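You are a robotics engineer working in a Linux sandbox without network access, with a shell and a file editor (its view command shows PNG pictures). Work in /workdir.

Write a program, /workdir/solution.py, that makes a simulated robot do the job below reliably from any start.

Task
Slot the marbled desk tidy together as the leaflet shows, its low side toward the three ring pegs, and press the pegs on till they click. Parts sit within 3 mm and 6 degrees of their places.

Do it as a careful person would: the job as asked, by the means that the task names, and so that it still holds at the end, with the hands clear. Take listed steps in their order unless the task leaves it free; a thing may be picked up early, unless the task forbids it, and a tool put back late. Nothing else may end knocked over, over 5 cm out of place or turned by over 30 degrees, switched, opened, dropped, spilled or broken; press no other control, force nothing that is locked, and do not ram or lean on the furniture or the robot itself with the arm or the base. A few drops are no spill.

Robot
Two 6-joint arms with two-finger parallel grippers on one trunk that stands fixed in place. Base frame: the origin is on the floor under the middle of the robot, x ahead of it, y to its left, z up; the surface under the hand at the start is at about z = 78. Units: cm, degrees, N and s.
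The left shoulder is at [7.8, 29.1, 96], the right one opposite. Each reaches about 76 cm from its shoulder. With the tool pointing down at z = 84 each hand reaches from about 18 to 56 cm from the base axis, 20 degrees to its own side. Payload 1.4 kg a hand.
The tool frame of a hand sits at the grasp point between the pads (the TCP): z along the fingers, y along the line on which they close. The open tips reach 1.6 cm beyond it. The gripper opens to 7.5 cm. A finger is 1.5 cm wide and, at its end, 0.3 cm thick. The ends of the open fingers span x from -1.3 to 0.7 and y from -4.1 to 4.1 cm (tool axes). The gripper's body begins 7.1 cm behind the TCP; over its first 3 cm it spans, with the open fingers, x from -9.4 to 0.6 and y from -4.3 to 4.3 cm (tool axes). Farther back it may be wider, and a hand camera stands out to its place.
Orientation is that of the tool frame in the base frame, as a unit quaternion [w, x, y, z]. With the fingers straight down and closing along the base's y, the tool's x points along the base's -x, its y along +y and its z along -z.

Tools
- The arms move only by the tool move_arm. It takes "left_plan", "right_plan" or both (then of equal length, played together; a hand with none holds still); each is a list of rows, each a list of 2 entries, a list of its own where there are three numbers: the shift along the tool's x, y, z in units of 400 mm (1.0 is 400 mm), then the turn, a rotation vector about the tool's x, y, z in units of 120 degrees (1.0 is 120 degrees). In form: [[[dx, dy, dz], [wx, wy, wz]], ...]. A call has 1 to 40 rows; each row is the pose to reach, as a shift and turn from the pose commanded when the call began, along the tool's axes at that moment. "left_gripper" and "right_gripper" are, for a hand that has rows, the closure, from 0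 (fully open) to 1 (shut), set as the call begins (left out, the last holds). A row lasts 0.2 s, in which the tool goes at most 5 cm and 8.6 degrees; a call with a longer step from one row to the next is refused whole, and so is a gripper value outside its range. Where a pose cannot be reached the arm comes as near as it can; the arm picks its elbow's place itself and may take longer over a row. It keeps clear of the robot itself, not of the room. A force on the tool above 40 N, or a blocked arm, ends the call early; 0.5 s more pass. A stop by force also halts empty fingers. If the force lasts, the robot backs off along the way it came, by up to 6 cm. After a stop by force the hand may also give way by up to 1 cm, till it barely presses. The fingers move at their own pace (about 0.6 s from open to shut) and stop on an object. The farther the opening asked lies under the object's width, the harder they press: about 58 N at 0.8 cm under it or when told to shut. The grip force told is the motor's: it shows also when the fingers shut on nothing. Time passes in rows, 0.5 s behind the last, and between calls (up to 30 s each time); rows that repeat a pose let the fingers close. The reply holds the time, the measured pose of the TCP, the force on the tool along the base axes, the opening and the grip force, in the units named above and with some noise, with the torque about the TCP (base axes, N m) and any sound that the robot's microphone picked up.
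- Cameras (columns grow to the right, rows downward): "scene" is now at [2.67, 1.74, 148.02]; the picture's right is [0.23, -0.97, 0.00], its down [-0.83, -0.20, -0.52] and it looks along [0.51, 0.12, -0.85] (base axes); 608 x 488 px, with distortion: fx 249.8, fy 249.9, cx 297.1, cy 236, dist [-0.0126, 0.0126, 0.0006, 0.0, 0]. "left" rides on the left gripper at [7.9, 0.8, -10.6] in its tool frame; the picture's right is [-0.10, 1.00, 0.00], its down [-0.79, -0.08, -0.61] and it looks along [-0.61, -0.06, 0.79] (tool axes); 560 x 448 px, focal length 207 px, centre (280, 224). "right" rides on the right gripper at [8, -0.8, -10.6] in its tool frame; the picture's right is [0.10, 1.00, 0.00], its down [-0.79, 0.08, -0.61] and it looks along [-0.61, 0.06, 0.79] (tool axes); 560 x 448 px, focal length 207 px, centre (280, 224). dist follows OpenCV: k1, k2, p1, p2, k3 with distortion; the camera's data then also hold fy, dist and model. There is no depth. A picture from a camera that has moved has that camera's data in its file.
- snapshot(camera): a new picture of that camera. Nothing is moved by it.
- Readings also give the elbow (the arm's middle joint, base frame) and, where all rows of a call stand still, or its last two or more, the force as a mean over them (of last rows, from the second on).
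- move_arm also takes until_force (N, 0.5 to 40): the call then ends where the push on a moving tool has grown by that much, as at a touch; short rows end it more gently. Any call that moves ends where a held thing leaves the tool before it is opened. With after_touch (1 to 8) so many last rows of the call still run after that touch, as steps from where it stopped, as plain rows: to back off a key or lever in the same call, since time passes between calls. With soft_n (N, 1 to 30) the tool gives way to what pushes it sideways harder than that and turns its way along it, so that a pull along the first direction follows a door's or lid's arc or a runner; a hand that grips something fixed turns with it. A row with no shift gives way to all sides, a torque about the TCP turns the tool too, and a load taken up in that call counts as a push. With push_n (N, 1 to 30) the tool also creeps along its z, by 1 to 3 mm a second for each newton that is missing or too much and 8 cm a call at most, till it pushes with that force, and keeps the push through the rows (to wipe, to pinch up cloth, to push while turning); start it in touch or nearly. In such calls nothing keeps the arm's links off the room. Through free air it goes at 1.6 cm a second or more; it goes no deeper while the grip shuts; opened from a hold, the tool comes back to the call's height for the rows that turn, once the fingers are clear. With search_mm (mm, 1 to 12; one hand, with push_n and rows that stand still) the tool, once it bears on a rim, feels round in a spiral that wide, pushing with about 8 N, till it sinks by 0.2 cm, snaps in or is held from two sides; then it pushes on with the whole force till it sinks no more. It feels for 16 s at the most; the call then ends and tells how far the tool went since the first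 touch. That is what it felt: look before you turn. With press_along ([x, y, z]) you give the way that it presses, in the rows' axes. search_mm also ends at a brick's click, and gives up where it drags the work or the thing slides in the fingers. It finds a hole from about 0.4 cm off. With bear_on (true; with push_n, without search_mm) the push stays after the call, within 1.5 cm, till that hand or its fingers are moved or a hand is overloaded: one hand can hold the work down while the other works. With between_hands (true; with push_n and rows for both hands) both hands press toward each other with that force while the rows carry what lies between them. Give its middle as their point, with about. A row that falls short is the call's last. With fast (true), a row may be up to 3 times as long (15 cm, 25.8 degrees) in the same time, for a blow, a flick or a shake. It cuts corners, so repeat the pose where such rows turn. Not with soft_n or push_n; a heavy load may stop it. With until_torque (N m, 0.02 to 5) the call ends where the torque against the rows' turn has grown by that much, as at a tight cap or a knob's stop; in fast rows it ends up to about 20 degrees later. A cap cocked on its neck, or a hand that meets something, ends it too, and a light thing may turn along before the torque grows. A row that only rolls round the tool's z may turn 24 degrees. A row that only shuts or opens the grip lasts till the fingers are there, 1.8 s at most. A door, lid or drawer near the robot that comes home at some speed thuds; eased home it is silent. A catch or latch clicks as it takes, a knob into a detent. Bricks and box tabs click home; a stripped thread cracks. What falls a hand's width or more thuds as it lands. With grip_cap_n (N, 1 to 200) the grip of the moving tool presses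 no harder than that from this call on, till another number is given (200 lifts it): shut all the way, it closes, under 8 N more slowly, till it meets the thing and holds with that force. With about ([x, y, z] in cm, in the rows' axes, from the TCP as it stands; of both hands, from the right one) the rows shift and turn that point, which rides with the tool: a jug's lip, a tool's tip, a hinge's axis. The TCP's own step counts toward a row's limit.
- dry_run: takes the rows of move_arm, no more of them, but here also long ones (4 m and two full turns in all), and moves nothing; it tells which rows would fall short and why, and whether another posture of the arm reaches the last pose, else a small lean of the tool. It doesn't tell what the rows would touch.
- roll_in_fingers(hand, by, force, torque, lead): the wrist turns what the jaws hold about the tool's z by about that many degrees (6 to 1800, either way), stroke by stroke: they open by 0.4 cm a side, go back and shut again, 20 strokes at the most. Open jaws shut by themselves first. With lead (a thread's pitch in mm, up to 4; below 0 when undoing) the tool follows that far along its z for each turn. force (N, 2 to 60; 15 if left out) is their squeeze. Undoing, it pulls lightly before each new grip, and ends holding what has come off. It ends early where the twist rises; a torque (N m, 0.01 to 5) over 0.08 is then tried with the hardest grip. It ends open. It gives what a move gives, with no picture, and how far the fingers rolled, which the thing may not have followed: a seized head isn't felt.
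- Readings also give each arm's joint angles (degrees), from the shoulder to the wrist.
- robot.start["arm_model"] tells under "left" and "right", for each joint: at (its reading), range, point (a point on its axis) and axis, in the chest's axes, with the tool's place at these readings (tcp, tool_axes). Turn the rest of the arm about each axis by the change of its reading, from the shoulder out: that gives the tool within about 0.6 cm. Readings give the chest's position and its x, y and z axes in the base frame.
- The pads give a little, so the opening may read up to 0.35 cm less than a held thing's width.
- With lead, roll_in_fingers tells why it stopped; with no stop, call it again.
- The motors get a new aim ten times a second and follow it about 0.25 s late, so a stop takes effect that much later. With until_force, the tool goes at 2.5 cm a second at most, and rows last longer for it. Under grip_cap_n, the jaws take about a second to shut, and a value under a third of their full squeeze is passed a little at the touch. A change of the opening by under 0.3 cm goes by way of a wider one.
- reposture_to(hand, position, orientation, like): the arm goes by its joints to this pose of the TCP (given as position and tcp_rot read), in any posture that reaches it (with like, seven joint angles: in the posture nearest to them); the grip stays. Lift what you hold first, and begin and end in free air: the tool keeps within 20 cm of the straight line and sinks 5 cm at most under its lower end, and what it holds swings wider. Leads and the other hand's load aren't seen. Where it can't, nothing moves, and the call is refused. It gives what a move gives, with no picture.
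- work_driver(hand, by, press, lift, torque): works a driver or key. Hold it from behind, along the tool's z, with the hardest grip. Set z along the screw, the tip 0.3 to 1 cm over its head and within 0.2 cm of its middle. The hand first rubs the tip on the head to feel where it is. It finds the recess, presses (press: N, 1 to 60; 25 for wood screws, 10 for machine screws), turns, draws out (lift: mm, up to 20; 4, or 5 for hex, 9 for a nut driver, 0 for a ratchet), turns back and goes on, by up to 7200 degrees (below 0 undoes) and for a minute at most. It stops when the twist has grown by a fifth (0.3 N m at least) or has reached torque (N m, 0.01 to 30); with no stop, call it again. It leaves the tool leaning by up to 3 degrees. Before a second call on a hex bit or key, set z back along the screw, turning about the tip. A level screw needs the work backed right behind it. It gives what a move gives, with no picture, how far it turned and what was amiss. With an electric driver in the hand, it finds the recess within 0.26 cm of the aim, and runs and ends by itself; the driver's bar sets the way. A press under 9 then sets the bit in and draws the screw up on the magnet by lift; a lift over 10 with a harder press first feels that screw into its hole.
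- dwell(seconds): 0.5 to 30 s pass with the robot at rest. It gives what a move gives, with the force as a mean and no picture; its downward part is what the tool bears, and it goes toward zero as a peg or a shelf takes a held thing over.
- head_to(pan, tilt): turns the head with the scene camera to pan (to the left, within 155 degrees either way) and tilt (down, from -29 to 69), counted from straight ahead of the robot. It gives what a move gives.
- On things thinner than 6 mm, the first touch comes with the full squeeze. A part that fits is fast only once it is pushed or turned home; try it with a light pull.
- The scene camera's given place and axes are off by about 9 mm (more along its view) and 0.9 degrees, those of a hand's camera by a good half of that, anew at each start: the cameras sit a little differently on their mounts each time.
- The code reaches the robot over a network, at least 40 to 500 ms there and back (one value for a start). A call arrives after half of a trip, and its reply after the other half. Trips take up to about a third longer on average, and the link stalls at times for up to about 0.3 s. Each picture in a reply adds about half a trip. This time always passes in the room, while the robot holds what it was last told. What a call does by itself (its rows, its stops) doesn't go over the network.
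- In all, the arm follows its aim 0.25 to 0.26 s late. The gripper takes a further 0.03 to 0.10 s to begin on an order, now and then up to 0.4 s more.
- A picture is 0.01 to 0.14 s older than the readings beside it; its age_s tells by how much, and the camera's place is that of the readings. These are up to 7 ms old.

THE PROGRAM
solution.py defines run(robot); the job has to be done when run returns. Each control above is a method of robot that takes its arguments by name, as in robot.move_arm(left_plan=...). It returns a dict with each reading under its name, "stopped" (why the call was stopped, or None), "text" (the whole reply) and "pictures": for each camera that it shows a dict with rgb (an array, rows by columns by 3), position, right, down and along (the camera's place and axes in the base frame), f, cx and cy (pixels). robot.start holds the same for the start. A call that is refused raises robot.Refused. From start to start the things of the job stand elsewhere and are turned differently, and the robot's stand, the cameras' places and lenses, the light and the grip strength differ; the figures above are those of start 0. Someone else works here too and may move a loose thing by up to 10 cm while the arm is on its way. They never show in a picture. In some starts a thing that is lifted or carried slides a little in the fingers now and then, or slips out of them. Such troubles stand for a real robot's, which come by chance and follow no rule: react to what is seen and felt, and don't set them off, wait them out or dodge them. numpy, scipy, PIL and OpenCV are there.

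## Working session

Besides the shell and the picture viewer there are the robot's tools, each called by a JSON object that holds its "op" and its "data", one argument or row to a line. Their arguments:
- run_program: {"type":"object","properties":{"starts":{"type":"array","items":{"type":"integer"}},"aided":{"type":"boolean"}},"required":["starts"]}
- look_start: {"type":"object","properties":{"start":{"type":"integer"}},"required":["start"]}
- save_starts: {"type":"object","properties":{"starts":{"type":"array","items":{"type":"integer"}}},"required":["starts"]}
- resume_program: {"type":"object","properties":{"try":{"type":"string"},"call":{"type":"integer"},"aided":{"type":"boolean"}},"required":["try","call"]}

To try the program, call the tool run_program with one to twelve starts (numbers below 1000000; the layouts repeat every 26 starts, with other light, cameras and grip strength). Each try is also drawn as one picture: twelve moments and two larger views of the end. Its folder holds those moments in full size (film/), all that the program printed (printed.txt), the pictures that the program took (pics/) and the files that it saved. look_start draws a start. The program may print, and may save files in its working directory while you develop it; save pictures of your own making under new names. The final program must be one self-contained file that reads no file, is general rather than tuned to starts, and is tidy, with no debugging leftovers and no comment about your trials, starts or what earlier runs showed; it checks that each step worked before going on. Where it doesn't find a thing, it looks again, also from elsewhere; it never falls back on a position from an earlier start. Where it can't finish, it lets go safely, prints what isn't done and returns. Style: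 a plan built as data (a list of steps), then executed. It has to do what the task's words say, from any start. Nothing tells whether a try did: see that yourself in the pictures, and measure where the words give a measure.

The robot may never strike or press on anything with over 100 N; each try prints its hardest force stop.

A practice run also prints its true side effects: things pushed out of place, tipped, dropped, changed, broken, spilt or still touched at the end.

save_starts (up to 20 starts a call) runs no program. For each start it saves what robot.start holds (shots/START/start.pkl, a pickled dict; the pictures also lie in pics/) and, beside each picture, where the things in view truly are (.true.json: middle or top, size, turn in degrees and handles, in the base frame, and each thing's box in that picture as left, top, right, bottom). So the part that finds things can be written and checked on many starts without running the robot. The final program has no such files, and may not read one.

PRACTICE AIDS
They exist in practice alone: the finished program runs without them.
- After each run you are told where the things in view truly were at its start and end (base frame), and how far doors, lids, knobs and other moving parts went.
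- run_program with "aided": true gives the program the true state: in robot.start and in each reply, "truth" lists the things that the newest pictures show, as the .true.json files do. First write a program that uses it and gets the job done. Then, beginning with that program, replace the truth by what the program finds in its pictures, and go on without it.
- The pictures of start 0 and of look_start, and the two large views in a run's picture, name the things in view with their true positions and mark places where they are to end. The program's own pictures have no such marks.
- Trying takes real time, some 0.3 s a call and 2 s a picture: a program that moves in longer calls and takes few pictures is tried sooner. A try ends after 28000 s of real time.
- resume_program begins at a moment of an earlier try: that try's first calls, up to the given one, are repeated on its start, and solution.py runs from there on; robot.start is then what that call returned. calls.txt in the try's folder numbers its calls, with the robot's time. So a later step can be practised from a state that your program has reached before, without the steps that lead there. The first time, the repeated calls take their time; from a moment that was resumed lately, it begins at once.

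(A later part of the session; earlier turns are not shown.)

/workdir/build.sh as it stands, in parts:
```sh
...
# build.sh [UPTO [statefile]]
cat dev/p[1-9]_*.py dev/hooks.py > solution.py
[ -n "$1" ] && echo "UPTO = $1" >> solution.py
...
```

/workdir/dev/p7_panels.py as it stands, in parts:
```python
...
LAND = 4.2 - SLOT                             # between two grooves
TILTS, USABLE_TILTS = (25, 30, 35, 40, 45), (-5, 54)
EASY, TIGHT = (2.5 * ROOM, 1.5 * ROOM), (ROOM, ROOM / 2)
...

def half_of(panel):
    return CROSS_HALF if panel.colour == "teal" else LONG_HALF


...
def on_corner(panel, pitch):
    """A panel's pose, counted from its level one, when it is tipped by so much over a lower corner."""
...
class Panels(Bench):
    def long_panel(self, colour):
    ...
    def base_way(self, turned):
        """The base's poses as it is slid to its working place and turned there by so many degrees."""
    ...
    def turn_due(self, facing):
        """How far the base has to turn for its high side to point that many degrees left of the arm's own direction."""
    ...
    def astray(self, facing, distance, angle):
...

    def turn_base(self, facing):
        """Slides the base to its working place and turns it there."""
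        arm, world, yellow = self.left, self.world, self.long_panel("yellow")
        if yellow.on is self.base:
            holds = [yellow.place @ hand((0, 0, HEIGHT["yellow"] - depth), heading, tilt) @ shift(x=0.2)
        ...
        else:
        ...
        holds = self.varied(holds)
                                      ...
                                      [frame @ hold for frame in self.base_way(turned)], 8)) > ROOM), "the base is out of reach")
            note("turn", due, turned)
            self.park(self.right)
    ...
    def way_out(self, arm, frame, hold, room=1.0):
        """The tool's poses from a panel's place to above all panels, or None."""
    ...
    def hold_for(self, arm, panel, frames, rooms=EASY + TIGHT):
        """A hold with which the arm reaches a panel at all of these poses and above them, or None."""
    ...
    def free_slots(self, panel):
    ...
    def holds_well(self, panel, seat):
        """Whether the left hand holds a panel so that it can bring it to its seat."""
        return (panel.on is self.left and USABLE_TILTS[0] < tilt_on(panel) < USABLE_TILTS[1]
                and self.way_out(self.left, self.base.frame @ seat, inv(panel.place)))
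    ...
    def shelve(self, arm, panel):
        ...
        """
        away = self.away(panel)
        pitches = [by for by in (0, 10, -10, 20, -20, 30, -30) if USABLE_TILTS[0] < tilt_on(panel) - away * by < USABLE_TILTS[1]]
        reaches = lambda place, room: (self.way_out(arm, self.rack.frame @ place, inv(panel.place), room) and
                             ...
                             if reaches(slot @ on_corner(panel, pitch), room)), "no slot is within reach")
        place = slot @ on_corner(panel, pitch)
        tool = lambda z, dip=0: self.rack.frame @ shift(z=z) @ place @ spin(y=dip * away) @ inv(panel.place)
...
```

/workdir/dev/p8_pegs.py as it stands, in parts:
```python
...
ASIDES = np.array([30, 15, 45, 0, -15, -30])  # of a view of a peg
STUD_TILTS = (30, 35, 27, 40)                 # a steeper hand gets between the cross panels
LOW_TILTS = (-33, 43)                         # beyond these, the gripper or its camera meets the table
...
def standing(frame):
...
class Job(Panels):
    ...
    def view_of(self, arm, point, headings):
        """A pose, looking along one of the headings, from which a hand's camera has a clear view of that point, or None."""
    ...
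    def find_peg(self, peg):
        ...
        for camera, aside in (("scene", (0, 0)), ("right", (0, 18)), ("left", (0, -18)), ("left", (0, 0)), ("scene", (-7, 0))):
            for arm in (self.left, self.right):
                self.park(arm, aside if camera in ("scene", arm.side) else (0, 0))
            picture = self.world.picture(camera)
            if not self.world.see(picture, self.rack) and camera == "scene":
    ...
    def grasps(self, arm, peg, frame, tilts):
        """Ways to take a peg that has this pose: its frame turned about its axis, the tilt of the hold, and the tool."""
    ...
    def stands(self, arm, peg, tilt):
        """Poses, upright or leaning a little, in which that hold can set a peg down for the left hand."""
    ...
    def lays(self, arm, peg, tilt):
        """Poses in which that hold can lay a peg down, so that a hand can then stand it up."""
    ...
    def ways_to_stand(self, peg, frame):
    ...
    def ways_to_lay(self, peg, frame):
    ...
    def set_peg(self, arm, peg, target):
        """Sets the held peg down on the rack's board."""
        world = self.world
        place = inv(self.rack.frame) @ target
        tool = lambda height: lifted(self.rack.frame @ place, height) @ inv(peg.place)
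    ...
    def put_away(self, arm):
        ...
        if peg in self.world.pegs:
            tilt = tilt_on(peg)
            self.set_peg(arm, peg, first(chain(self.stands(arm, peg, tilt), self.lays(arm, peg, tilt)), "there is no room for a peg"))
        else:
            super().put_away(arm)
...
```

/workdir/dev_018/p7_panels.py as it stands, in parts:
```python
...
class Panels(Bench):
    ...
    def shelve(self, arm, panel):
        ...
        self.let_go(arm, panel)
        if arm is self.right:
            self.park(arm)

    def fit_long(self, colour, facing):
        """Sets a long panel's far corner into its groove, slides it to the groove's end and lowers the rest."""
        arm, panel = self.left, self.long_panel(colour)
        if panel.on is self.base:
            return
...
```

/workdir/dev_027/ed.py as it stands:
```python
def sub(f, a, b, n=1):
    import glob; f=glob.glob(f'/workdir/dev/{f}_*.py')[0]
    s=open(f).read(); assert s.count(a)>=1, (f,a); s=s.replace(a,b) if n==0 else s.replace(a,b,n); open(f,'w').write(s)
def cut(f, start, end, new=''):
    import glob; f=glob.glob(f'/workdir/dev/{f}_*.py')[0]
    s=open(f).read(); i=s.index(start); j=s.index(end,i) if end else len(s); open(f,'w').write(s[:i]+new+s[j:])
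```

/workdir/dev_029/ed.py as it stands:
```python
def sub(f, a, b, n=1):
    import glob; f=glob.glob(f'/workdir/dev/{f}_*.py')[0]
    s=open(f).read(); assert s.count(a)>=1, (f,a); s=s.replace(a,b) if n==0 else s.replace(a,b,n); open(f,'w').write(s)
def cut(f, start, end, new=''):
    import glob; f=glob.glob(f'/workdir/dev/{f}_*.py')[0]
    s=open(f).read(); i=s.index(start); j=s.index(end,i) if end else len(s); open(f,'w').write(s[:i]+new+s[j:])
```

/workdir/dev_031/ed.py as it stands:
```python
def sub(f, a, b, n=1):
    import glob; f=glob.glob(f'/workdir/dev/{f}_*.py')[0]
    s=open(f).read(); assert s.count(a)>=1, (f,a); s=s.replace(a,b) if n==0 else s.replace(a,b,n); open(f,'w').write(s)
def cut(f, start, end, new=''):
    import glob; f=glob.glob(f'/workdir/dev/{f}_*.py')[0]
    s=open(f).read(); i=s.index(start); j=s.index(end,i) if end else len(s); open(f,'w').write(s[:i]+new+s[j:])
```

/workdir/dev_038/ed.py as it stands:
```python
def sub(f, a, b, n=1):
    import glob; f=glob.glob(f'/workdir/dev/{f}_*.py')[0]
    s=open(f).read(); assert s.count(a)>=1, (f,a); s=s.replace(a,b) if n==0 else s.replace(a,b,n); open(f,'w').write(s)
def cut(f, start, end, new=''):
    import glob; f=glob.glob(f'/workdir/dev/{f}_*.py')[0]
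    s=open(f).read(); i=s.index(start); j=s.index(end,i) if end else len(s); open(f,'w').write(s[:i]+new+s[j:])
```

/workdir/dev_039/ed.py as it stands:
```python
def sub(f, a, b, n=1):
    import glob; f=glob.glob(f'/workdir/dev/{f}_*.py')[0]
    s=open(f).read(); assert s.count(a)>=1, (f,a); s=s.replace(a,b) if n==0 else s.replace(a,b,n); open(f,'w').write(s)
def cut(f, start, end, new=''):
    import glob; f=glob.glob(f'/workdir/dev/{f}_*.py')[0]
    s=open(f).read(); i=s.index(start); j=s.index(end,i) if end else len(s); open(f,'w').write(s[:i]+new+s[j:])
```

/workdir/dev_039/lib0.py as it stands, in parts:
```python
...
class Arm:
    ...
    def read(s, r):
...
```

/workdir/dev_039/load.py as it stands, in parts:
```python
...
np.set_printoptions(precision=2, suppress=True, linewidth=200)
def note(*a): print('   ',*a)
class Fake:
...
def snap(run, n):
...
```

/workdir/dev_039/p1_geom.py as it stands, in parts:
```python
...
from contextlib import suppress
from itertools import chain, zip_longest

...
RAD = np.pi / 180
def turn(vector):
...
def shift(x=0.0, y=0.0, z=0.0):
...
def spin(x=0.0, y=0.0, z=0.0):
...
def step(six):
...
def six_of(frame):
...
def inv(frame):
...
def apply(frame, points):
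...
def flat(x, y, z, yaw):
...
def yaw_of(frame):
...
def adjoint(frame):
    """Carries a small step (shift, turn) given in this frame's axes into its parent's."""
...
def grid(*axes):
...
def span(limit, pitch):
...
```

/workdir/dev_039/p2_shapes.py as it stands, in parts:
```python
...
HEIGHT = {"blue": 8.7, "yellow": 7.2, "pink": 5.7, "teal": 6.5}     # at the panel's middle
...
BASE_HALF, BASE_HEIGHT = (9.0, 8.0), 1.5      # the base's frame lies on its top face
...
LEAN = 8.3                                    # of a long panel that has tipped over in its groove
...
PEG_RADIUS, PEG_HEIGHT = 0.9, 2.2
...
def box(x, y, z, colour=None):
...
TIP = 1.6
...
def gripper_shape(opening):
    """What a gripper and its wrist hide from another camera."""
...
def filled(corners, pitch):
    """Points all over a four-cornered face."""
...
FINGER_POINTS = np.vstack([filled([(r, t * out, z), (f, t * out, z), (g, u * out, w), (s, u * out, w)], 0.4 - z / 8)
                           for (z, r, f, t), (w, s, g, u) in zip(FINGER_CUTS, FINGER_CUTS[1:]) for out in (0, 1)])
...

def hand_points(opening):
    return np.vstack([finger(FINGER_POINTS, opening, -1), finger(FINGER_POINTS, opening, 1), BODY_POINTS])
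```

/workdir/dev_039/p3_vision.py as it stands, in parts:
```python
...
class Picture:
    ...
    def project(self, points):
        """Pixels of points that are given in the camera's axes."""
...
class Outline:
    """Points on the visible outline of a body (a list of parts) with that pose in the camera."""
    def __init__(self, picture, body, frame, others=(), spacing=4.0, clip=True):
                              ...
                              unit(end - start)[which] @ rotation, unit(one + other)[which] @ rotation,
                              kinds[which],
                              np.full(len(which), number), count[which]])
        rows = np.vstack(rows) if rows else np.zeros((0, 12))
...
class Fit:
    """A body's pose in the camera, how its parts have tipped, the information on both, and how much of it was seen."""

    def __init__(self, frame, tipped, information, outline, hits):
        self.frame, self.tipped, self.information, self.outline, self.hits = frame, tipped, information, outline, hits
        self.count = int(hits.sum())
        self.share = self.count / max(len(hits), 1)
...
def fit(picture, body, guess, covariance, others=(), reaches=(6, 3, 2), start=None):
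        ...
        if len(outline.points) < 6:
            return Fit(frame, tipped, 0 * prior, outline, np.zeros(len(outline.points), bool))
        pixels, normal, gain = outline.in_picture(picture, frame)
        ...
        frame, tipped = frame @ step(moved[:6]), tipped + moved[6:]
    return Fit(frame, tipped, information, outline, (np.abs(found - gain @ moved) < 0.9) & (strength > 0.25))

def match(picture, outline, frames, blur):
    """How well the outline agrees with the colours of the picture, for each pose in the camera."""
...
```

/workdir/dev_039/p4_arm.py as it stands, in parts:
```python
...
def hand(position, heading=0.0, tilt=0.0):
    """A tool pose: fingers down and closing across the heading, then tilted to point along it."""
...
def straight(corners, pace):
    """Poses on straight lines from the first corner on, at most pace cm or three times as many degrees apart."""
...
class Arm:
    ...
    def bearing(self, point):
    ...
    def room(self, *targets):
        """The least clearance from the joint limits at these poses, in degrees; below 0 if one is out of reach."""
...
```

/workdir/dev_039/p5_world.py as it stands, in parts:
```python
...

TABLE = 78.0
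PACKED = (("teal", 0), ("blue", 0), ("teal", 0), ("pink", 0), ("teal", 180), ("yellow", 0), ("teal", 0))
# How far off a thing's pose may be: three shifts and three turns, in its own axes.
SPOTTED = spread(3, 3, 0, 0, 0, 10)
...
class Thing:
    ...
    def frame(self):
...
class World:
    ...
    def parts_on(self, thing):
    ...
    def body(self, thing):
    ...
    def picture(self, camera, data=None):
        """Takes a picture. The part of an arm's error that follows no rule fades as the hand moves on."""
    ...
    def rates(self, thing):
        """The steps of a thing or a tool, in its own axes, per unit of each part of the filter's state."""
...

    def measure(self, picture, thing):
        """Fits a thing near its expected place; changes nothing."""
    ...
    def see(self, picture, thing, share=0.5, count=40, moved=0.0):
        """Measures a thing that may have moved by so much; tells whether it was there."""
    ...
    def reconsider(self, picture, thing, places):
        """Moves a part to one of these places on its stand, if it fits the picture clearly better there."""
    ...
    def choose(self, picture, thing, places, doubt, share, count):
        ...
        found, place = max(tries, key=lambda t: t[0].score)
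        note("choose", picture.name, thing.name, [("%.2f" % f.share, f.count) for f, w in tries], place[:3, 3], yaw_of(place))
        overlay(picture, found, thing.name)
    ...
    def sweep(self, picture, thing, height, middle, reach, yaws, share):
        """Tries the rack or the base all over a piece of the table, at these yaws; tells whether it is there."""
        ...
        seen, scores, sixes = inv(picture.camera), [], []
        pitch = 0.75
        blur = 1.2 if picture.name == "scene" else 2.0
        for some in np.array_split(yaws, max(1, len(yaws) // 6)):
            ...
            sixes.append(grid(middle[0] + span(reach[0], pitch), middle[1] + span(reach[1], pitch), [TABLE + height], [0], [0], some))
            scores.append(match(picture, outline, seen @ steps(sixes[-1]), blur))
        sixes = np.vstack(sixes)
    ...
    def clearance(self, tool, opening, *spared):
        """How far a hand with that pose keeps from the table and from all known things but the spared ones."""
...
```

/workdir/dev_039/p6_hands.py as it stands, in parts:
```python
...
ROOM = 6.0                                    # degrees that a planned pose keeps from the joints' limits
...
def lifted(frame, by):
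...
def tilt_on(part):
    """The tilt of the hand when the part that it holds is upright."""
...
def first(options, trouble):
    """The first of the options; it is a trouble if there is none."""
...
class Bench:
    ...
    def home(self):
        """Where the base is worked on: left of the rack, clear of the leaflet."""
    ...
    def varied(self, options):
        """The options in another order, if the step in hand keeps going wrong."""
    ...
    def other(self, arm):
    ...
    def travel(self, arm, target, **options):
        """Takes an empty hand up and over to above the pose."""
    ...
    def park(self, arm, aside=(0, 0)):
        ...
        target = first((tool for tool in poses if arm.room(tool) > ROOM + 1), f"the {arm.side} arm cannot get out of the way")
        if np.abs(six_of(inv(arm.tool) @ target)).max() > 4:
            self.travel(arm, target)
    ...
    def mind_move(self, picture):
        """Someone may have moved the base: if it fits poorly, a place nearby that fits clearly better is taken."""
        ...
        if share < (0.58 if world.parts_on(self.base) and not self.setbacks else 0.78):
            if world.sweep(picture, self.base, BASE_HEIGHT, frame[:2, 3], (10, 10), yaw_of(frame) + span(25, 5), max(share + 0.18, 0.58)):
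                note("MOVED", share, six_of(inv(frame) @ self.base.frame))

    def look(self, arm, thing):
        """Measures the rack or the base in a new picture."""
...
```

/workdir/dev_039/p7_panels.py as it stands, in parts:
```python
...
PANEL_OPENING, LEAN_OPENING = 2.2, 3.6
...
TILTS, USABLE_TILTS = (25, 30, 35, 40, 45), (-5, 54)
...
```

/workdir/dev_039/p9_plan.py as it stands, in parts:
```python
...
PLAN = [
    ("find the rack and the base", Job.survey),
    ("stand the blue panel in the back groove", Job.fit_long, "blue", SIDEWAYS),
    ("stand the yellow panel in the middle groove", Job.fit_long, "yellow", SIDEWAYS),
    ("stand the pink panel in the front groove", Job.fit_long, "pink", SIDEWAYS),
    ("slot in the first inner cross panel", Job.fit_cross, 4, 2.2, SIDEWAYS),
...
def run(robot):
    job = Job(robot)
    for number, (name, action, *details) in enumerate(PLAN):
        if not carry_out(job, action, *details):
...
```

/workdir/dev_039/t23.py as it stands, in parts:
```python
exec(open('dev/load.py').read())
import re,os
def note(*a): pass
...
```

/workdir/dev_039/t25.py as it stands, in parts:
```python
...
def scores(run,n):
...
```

```bash
cd /workdir; cat > /tmp/e.py <<'E'
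exec(open('dev/ed.py').read())
cut('p6','''            if world.sweep(picture, self.base, BASE_HEIGHT, frame[:2, 3], (10, 10)''','''    def look(self''','''            yaws = yaw_of(frame) + span(25, 5)
            world.sweep(picture, self.base, BASE_HEIGHT, frame[:2, 3], (10, 10), yaws, max(share + 0.18, 0.58))
            if self.base.frame is not frame: note("MOVED", share, six_of(inv(frame) @ self.base.frame))

''')
sub('p5','''        note("choose", picture.name''','''        if found.share >= share and found.count >= count or thing is not self.base or not thing.known: note("choose", picture.name''')
E
python3 /tmp/e.py; python3 dev/final.py /tmp/final.py;  awk 'length>120' /tmp/final.py
```

```text
never read: ['.outline', '.hits']
never called: ['run']
unused in run {'name'}
unused in set_peg {'world'}
long lines: 34 max 135 total 2056
    profile = ((PEG_RADIUS - 0.06, 0), (PEG_RADIUS, 0.06), (PEG_RADIUS, PEG_HEIGHT - 0.25), (PEG_RADIUS - 0.25, PEG_HEIGHT))
    return (box((-2.2, 0.9), (-wide - 0.7, wide + 0.7), (-1, TIP + 0.1)) + box((-5, 0.9), (-wide - 2.3, wide + 2.3), (-7, -1))
    counts = [int(max(np.linalg.norm(p - q), np.linalg.norm(r - s)) / pitch) + 2 for p, q, r, s in ((a, b, d, c), (a, d, b, c))]
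BODY_POINTS = np.vstack([filled([(x, -wide, z), (x, wide, z), (u, wide, w), (u, -wide, w)], 1.0) for x, z, u, w, wide in (
                like *= np.clip((saturation - least * (1 - 0.4 * self.clipped)) / 0.15 + 0.7, 0, 1) * np.clip(value / 0.04 - 0.5, 0, 1)
        pixels = [picture.project(apply(guess @ step(0.01 * six), outline.points)).ravel() for six in (0 * root[0], *root.T)]
        return frame, rates, np.hstack([rates, rates[:, 1:4] * loads, adjoint(inv(frame) @ stand), np.eye(6), np.eye(6)])
        depth = np.r_[unit(eye) * 0.04 * np.clip(np.linalg.norm(eye) - 25, 0, 20), 0, 0, 0]     # is seen poorly from afar
        return ([(other.shape, seen @ other.frame) for other in self.things if other.known and thing not in (other, other.on)]
                + [(gripper_shape(arm.opening), seen @ arm.tool) for arm in self.arms.values() if arm.side != picture.name])
            outline = Outline(picture, self.body(thing), typical, spacing=picture.f[0] * 2.5 / max(typical[2, 3], 15), clip=False)
            sixes.append(grid(middle[0] + span(reach[0], pitch), middle[1] + span(reach[1], pitch), [TABLE + height], [0], [0], some))
        x, y = (29, self.home()[1] - 3) if arm is self.left and self.rack.known else (30, 14 if arm is self.left else -38)
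        target = first((tool for tool in poses if arm.room(tool) > ROOM + 1), f"the {arm.side} arm cannot get out of the way")
            self.world.reconsider(picture, panel, [seat @ spin(x=lean) for lean in (-LEAN, 0, LEAN) if abs(lean - now) > LEAN / 2])
CLEAR = (92.0, 90.7, 89.3)                    # heights of a carried panel's lower edge, over all panels; the safest first
            self.travel(arm, first((view for view in views if arm.room(view) > ROOM), "the left camera cannot get a view"))
            holds = [hand((0, y, -0.5), heading, tilt) @ shift(z=-TIP) for tilt, y, heading in grid([0, 15, 30], lands, [0, 180])]
            turned, hold = first(((turned, hold) for turned in (due, due - 360 * np.sign(due), due / 2, 0) for hold in holds
                                      [frame @ hold for frame in self.base_way(turned)], 8)) > ROOM), "the base is out of reach")
        return next((low + [high] for least in (max(room, 1.5 * ROOM), room) for high in highs if arm.room(high) > least), None)
        pitches = [by for by in (0, 10, -10, 20, -20, 30, -30) if USABLE_TILTS[0] < tilt_on(panel) - away * by < USABLE_TILTS[1]]
                                       arm.room(self.rack.frame @ shift(z=2.9) @ place @ spin(y=DIP * away) @ inv(panel.place)) > room)
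        for height in (1.6, lowest) if lowest < 1.1 else (lowest,):      # one that jams now is let go: pulling would lift the others
                    found.append((strange + max(0, beyond[labels == label].mean() - 5) / 8 - like[labels == label].mean(), point))
        """A pose, looking along one of the headings, from which a hand's camera has a clear view of that point, or None."""
        for camera, aside in (("scene", (0, 0)), ("right", (0, 18)), ("left", (0, -18)), ("left", (0, 0)), ("scene", (-7, 0))):
                arms = [arm for arm in (self.left, self.right) if self.view_of(arm, point, arm.bearing(point) + ASIDES) is not None]
        """Ways to take a peg that has this pose: its frame turned about its axis, the tilt of the hold, and the tool."""
                    frame = lifted(flat(*point, arm.bearing(point) + heading), abs(lean) * RAD * PEG_RADIUS) @ spin(y=lean)
            for turned, tilt, tool in self.grasps(arm, peg, frame, (20, 35, 5) if standing(frame) else (-47, 57, -54, 63)):
            self.set_peg(arm, peg, first(chain(self.stands(arm, peg, tilt), self.lays(arm, peg, tilt)), "there is no room for a peg"))
            if peg.on is self.left and 24 < tilt_on(peg) < 46 and self.left.room(self.base.frame @ seat @ inv(peg.place)) > 1:
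            ways = chain(self.ways_to_stand(peg, peg.frame), () if standing(peg.frame) else self.ways_to_lay(peg, peg.frame))
```

```bash
cd /workdir; cat > /tmp/e.py <<'E'
exec(open('dev/ed.py').read())
sub('p2','''    profile = ((PEG_RADIUS - 0.06, 0), (PEG_RADIUS, 0.06), (PEG_RADIUS, PEG_HEIGHT - 0.25), (PEG_RADIUS - 0.25, PEG_HEIGHT))
''','''    profile = ((PEG_RADIUS - 0.06, 0), (PEG_RADIUS, 0.06),
               (PEG_RADIUS, PEG_HEIGHT - 0.25), (PEG_RADIUS - 0.25, PEG_HEIGHT))
''')
sub('p2','''    return (box((-2.2, 0.9), (-wide - 0.7, wide + 0.7), (-1, TIP + 0.1)) + box((-5, 0.9), (-wide - 2.3, wide + 2.3), (-7, -1))
''','''    return (box((-2.2, 0.9), (-wide - 0.7, wide + 0.7), (-1, TIP + 0.1))
            + box((-5, 0.9), (-wide - 2.3, wide + 2.3), (-7, -1))
''')
sub('p2','''    counts = [int(max(np.linalg.norm(p - q), np.linalg.norm(r - s)) / pitch) + 2 for p, q, r, s in ((a, b, d, c), (a, d, b, c))]
''','''    counts = [int(np.linalg.norm(sides, axis=1).max() / pitch) + 2 for sides in ((a - b, d - c), (a - d, b - c))]
''')
cut('p2','BODY_POINTS = ','\n\ndef hand_points','''# Faces of the gripper's body and of its camera: x and z of two edges, and half the width.
BODY_FACES = ((-9.6, -6.9, 0.8, -6.9, 4.6), (-9.6, -6.9, -9.6, -12, 4.6), (0.8, -8.5, 6.2, -11.6, 1.5),
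              (6.2, -11.6, 9.8, -9.1, 3.0), (9.8, -9.1, 11.3, -11.1, 3.0))
BODY_POINTS = np.vstack([filled([(x, -wide, z), (x, wide, z), (u, wide, w), (u, -wide, w)], 1.0)
                         for x, z, u, w, wide in BODY_FACES])
''')
sub('p3',''' / 0.15 + 0.7, 0, 1) * np.clip(value / 0.04 - 0.5, 0, 1)
''',''' / 0.15 + 0.7, 0, 1)
                like *= np.clip(value / 0.04 - 0.5, 0, 1)
''')
sub('p3','''        pixels = [picture.project(apply(guess @ step(0.01 * six), outline.points)).ravel() for six in (0 * root[0], *root.T)]
''','''        pixels = [picture.project(apply(guess @ step(0.01 * six), outline.points)).ravel()
                  for six in (np.zeros(6), *root.T)]
''')
sub('p3','''                              kinds[which],
                              np.full(''','''                              kinds[which], np.full(''')
sub('p3','''information, outline, hits):
        self.frame, self.tipped, self.information, self.outline, self.hits = frame, tipped, information, outline, hits
''','''information, hits):
        self.frame, self.tipped, self.information = frame, tipped, information
''')
sub('p3','0 * prior, outline, np.zeros','0 * prior, np.zeros')
sub('p3','tipped, information, outline, (np.abs','tipped, information, (np.abs')
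sub('p4','''        return frame, rates, np.hstack([rates, rates[:, 1:4] * loads, adjoint(inv(frame) @ stand), np.eye(6), np.eye(6)])
''','''        by_errors = np.hstack([rates, rates[:, 1:4] * loads, adjoint(inv(frame) @ stand), np.eye(6), np.eye(6)])
        return frame, rates, by_errors
''')
sub('p5','''0, 20), 0, 0, 0]     # is seen poorly from afar''','''0, 20), 0, 0, 0]     # seen poorly from afar''')
cut('p5','''        return ([(other.shape, seen @ other.frame)''','''    def measure(''','''        things = [other for other in self.things if other.known and thing not in (other, other.on)]
        arms = [arm for arm in self.arms.values() if arm.side != picture.name]
        return ([(other.shape, seen @ other.frame) for other in things]
                + [(gripper_shape(arm.opening), seen @ arm.tool) for arm in arms])

''')
cut('p5','''        pitch = 0.75
''','''            scores.append(match(''','''        xs, ys = middle[0] + span(reach[0], 0.75), middle[1] + span(reach[1], 0.75)
        blur = 1.2 if picture.name == "scene" else 2.0
        for some in np.array_split(yaws, max(1, len(yaws) // 6)):
            typical = seen @ flat(*middle, TABLE + height, np.mean(some))
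            spacing = picture.f[0] * 2.5 / max(typical[2, 3], 15)
            outline = Outline(picture, self.body(thing), typical, spacing=spacing, clip=False)
            sixes.append(grid(xs, ys, [TABLE + height], [0], [0], some))
''')
cut('p6','''        x, y = (29, self.home()''','''        if np.abs(six_of(inv(arm.tool) @ target))''','''        if arm is self.right:
            x, y = 30, -38
        else:
            x, y = (29, self.home()[1] - 3) if self.rack.known else (30, 14)
        poses = (hand((x + aside[0], y + aside[1], z), 0, tilt) for z, tilt in ((99, 0), (99, 8), (97, 12), (94, 20)))
        target = first((tool for tool in poses if arm.room(tool) > ROOM + 1), f"the {arm.side} arm cannot be parked")
''')
sub('p6','''            self.world.reconsider(picture, panel, [seat @ spin(x=lean) for lean in (-LEAN, 0, LEAN) if abs(lean - now) > LEAN / 2])
''','''            places = [seat @ spin(x=lean) for lean in (-LEAN, 0, LEAN) if abs(lean - now) > LEAN / 2]
            self.world.reconsider(picture, panel, places)
''')
sub('p7',"# heights of a carried panel's lower edge, over all panels; the safest first","# heights of a carried panel's lower edge; the safest first")
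sub('p7','''            self.travel(arm, first((view for view in views if arm.room(view) > ROOM), "the left camera cannot get a view"))
''','''            view = first((view for view in views if arm.room(view) > ROOM), "the left camera cannot get a view")
            self.travel(arm, view)
''')
cut('p7','''    def turn_base(self, facing):''','''            note("turn", due''','''    def base_holds(self):
        """Ways to hold the base: by its middle panel, or else with the fingertips in two grooves."""
        yellow = self.long_panel("yellow")
        if yellow.on is self.base:
            holds = [yellow.place @ hand((0, 0, HEIGHT["yellow"] - depth), heading, tilt) @ shift(x=0.2)
                     for depth, tilt, heading in grid([0.6, 0.1], [10, 20, 30], [0, 180])]
            return [hold for hold in holds if self.world.clearance(self.base.frame @ hold, PANEL_OPENING, yellow) > 0.2]
        lands = [-0.9] if self.world.parts_on(self.base) else [-0.9, 3.3]
        return [hand((0, y, -0.5), heading, tilt) @ shift(z=-TIP)
                for tilt, y, heading in grid([0, 15, 30], lands, [0, 180])]

    def can_turn(self, turned, hold):
        way = straight([frame @ hold for frame in self.base_way(turned)], 8)
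        return abs(turned) < 200 and self.left.room(lifted(self.base.frame @ hold, 3), *way) > ROOM

    def turn_base(self, facing):
        """Slides the base to its working place and turns it there."""
        arm, world, yellow = self.left, self.world, self.long_panel("yellow")
        holds = self.varied(self.base_holds())
        for _ in range(5):
            if not self.astray(facing, 3, 8):
                return
            due = self.turn_due(facing)
            ways = product((due, due - 360 * np.sign(due), due / 2, 0), holds)
            turned, hold = first((way for way in ways if self.can_turn(*way)), "the base is out of reach")
''')
sub('p1','from itertools import chain, zip_longest','from itertools import chain, product, zip_longest')
sub('p7','''        return next((low + [high] for least in (max(room, 1.5 * ROOM), room) for high in highs if arm.room(high) > least), None)
''','''        rooms = (max(room, 1.5 * ROOM), room)
        return next((low + [high] for least in rooms for high in highs if arm.room(high) > least), None)
''')
cut('p7','''        away = self.away(panel)
        pitches''','''        place = slot @ on_corner''','''        def reaches(place, room):
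            dipped = self.rack.frame @ shift(z=2.9) @ place @ spin(y=DIP * away) @ inv(panel.place)
            return self.way_out(arm, self.rack.frame @ place, inv(panel.place), room) and arm.room(dipped) > room

        away = self.away(panel)
        pitches = [by for by in (0, 10, -10, 20, -20, 30, -30) if usable(tilt_on(panel) - away * by)]
        slot, pitch = first(((slot, pitch) for pitch in pitches for room in (ROOM, 1) for slot in self.free_slots(panel)
                             if reaches(slot @ on_corner(panel, pitch), room)), "no slot is within reach")
''')
sub('p7','TILTS, USABLE_TILTS = (25, 30, 35, 40, 45), (-5, 54)','TILTS = (25, 30, 35, 40, 45)')
sub('p7','USABLE_TILTS[0] < tilt_on(panel) < USABLE_TILTS[1]','usable(tilt_on(panel))')
sub('p7','''def half_of(panel):''','''def usable(tilt):
    """Whether a hand with that tilt keeps clear of what it sets a panel on."""
    return -5 < tilt < 54


def half_of(panel):''')
sub('p7','''        for height in (1.6, lowest) if lowest < 1.1 else (lowest,):      # one that jams now is let go: pulling would lift the others
            with suppress(Trouble):
''','''        for height in (1.6, lowest) if lowest < 1.1 else (lowest,):
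            with suppress(Trouble):      # one that jams now is let go: pulling would lift the others
''')
sub('p8','''                    found.append((strange + max(0, beyond[labels == label].mean() - 5) / 8 - like[labels == label].mean(), point))
''','''                    strange += max(0, beyond[labels == label].mean() - 5) / 8 - like[labels == label].mean()
                    found.append((strange, point))
''')
sub('p8','"""A pose, looking along one of the headings, from which a hand\'s camera has a clear view of that point, or None."""','"""A pose along one of the headings from which a hand\'s camera has a clear view of that point, or None."""')
sub('p8','''        for camera, aside in (("scene", (0, 0)), ("right", (0, 18)), ("left", (0, -18)), ("left", (0, 0)), ("scene", (-7, 0))):
''','''        for camera, aside in LOOKOUTS:
''')
sub('p8','''STUD_TILTS = (''','''LOOKOUTS = (("scene", (0, 0)), ("right", (0, 18)), ("left", (0, -18)), ("left", (0, 0)), ("scene", (-7, 0)))
STUD_TILTS = (''')
sub('p8','''                arms = [arm for arm in (self.left, self.right) if self.view_of(arm, point, arm.bearing(point) + ASIDES) is not None]
''','''                arms = [arm for arm in (self.left, self.right)
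                        if self.view_of(arm, point, arm.bearing(point) + ASIDES) is not None]
''')
sub('p8','Ways to take a peg that has this pose: its frame turned about its axis, the tilt of the hold, and the tool.','Ways to take a peg that has this pose: its frame turned about its axis, the hold\'s tilt, and the tool.')
sub('p8','''                    frame = lifted(flat(*point, arm.bearing(point) + heading), abs(lean) * RAD * PEG_RADIUS) @ spin(y=lean)
''','''                    upright = flat(*point, arm.bearing(point) + heading)
                    frame = lifted(upright, abs(lean) * RAD * PEG_RADIUS) @ spin(y=lean)
''')
sub('p8','''        for arm in (self.left, self.right):
            for turned, tilt, tool in self.grasps(arm, peg, frame, (20, 35, 5) if standing(frame) else (-47, 57, -54, 63)):
''','''        tilts = (20, 35, 5) if standing(frame) else (-47, 57, -54, 63)
        for arm in (self.left, self.right):
            for turned, tilt, tool in self.grasps(arm, peg, frame, tilts):
''')
sub('p8','''            tilt = tilt_on(peg)
            self.set_peg(arm, peg, first(chain(self.stands(arm, peg, tilt), self.lays(arm, peg, tilt)), "there is no room for a peg"))
''','''            targets = chain(self.stands(arm, peg, tilt_on(peg)), self.lays(arm, peg, tilt_on(peg)))
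            self.set_peg(arm, peg, first(targets, "there is no room for a peg"))
''')
sub('p8','''            if peg.on is self.left and 24 < tilt_on(peg) < 46 and self.left.room(self.base.frame @ seat @ inv(peg.place)) > 1:
                return
''','''            if peg.on is self.left and 24 < tilt_on(peg) < 46:
                if self.left.room(self.base.frame @ seat @ inv(peg.place)) > 1:
                    return
''')
sub('p8','''            ways = chain(self.ways_to_stand(peg, peg.frame), () if standing(peg.frame) else self.ways_to_lay(peg, peg.frame))
            way = next(ways, None)
''','''            ways_to_lay = () if standing(peg.frame) else self.ways_to_lay(peg, peg.frame)
            way = next(chain(self.ways_to_stand(peg, peg.frame), ways_to_lay), None)
''')
sub('p8','''        """Sets the held peg down on the rack's board."""
        world = self.world
''','''        """Sets the held peg down on the rack's board."""
''')
sub('p9','for number, (name, action, *details) in enumerate(PLAN):','for number, (_, action, *details) in enumerate(PLAN):')
sub('p5','''TABLE = 78.0
PACKED''','''TABLE = 78.0
# How the kit comes in its rack, from the left: each panel's colour and turn.
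PACKED''')
patch='''
import sys as _sys
_init = Fit.__init__
def _fit_init(s, frame, tipped, information, hits):
    _init(s, frame, tipped, information, hits); s.hits = hits; s.outline = _sys._getframe(1).f_locals["outline"]
Fit.__init__ = _fit_init
'''
h=open('dev/hooks.py').read().replace('def note(*a):',patch.lstrip('\n')+'def note(*a):',1); open('dev/hooks.py','w').write(h)
open('dev/load.py','a').write(patch)
E
python3 /tmp/e.py; python3 dev/final.py /tmp/final.py;  awk 'length>120' /tmp/final.py; ./build.sh
cat > /tmp/s.py <<'E'
exec(open('dev/load.py').read())
job,p=snap('039_start168',59)
pan=job.long_panel('yellow')
fr=job.rack.frame@job.free_slots(pan)[0]
h=job.hold_for(job.right,pan,[pan.frame,fr,fr@spin(y=DIP*job.away(pan))]); print(np.arcsin(-h[2,0])/RAD)
print(len(job.base_holds()), job.can_turn(10,job.base_holds()[0]), BODY_POINTS.shape, FINGER_POINTS.shape)
job,p=snap('038_start173',44); job.mind_move(p); print(job.world.see(p,job.base))
E
python3 /tmp/s.py; python3 - <<'E'
import glob
g={}
for f in sorted(glob.glob('/workdir/dev_039/p[12]_*.py')): exec(open(f).read(),g)
print(g['BODY_POINTS'].shape,g['FINGER_POINTS'].shape)
E
```

```text
never read: []
never called: ['run']
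long lines: 0 max 120 total 2091
2191 solution.py
29.999999999999996
6 False (329, 3) (617, 3)
    choose left base [('0.96', 479), ('0.81', 452), ('0.96', 479), ('0.96', 479), ('0.54', 249), ('0.72', 299)] [50.31  7.81 79.5 ] 161.26949664584683
    MOVED 0.5414847161572053 [ 0.18  4.11 -0.04 -0.25 -0.01  0.29]
    see left base 0.96 480 [ 0.   -0.    0.   -0.02  0.01  0.  ]
True
(329, 3) (617, 3)
```

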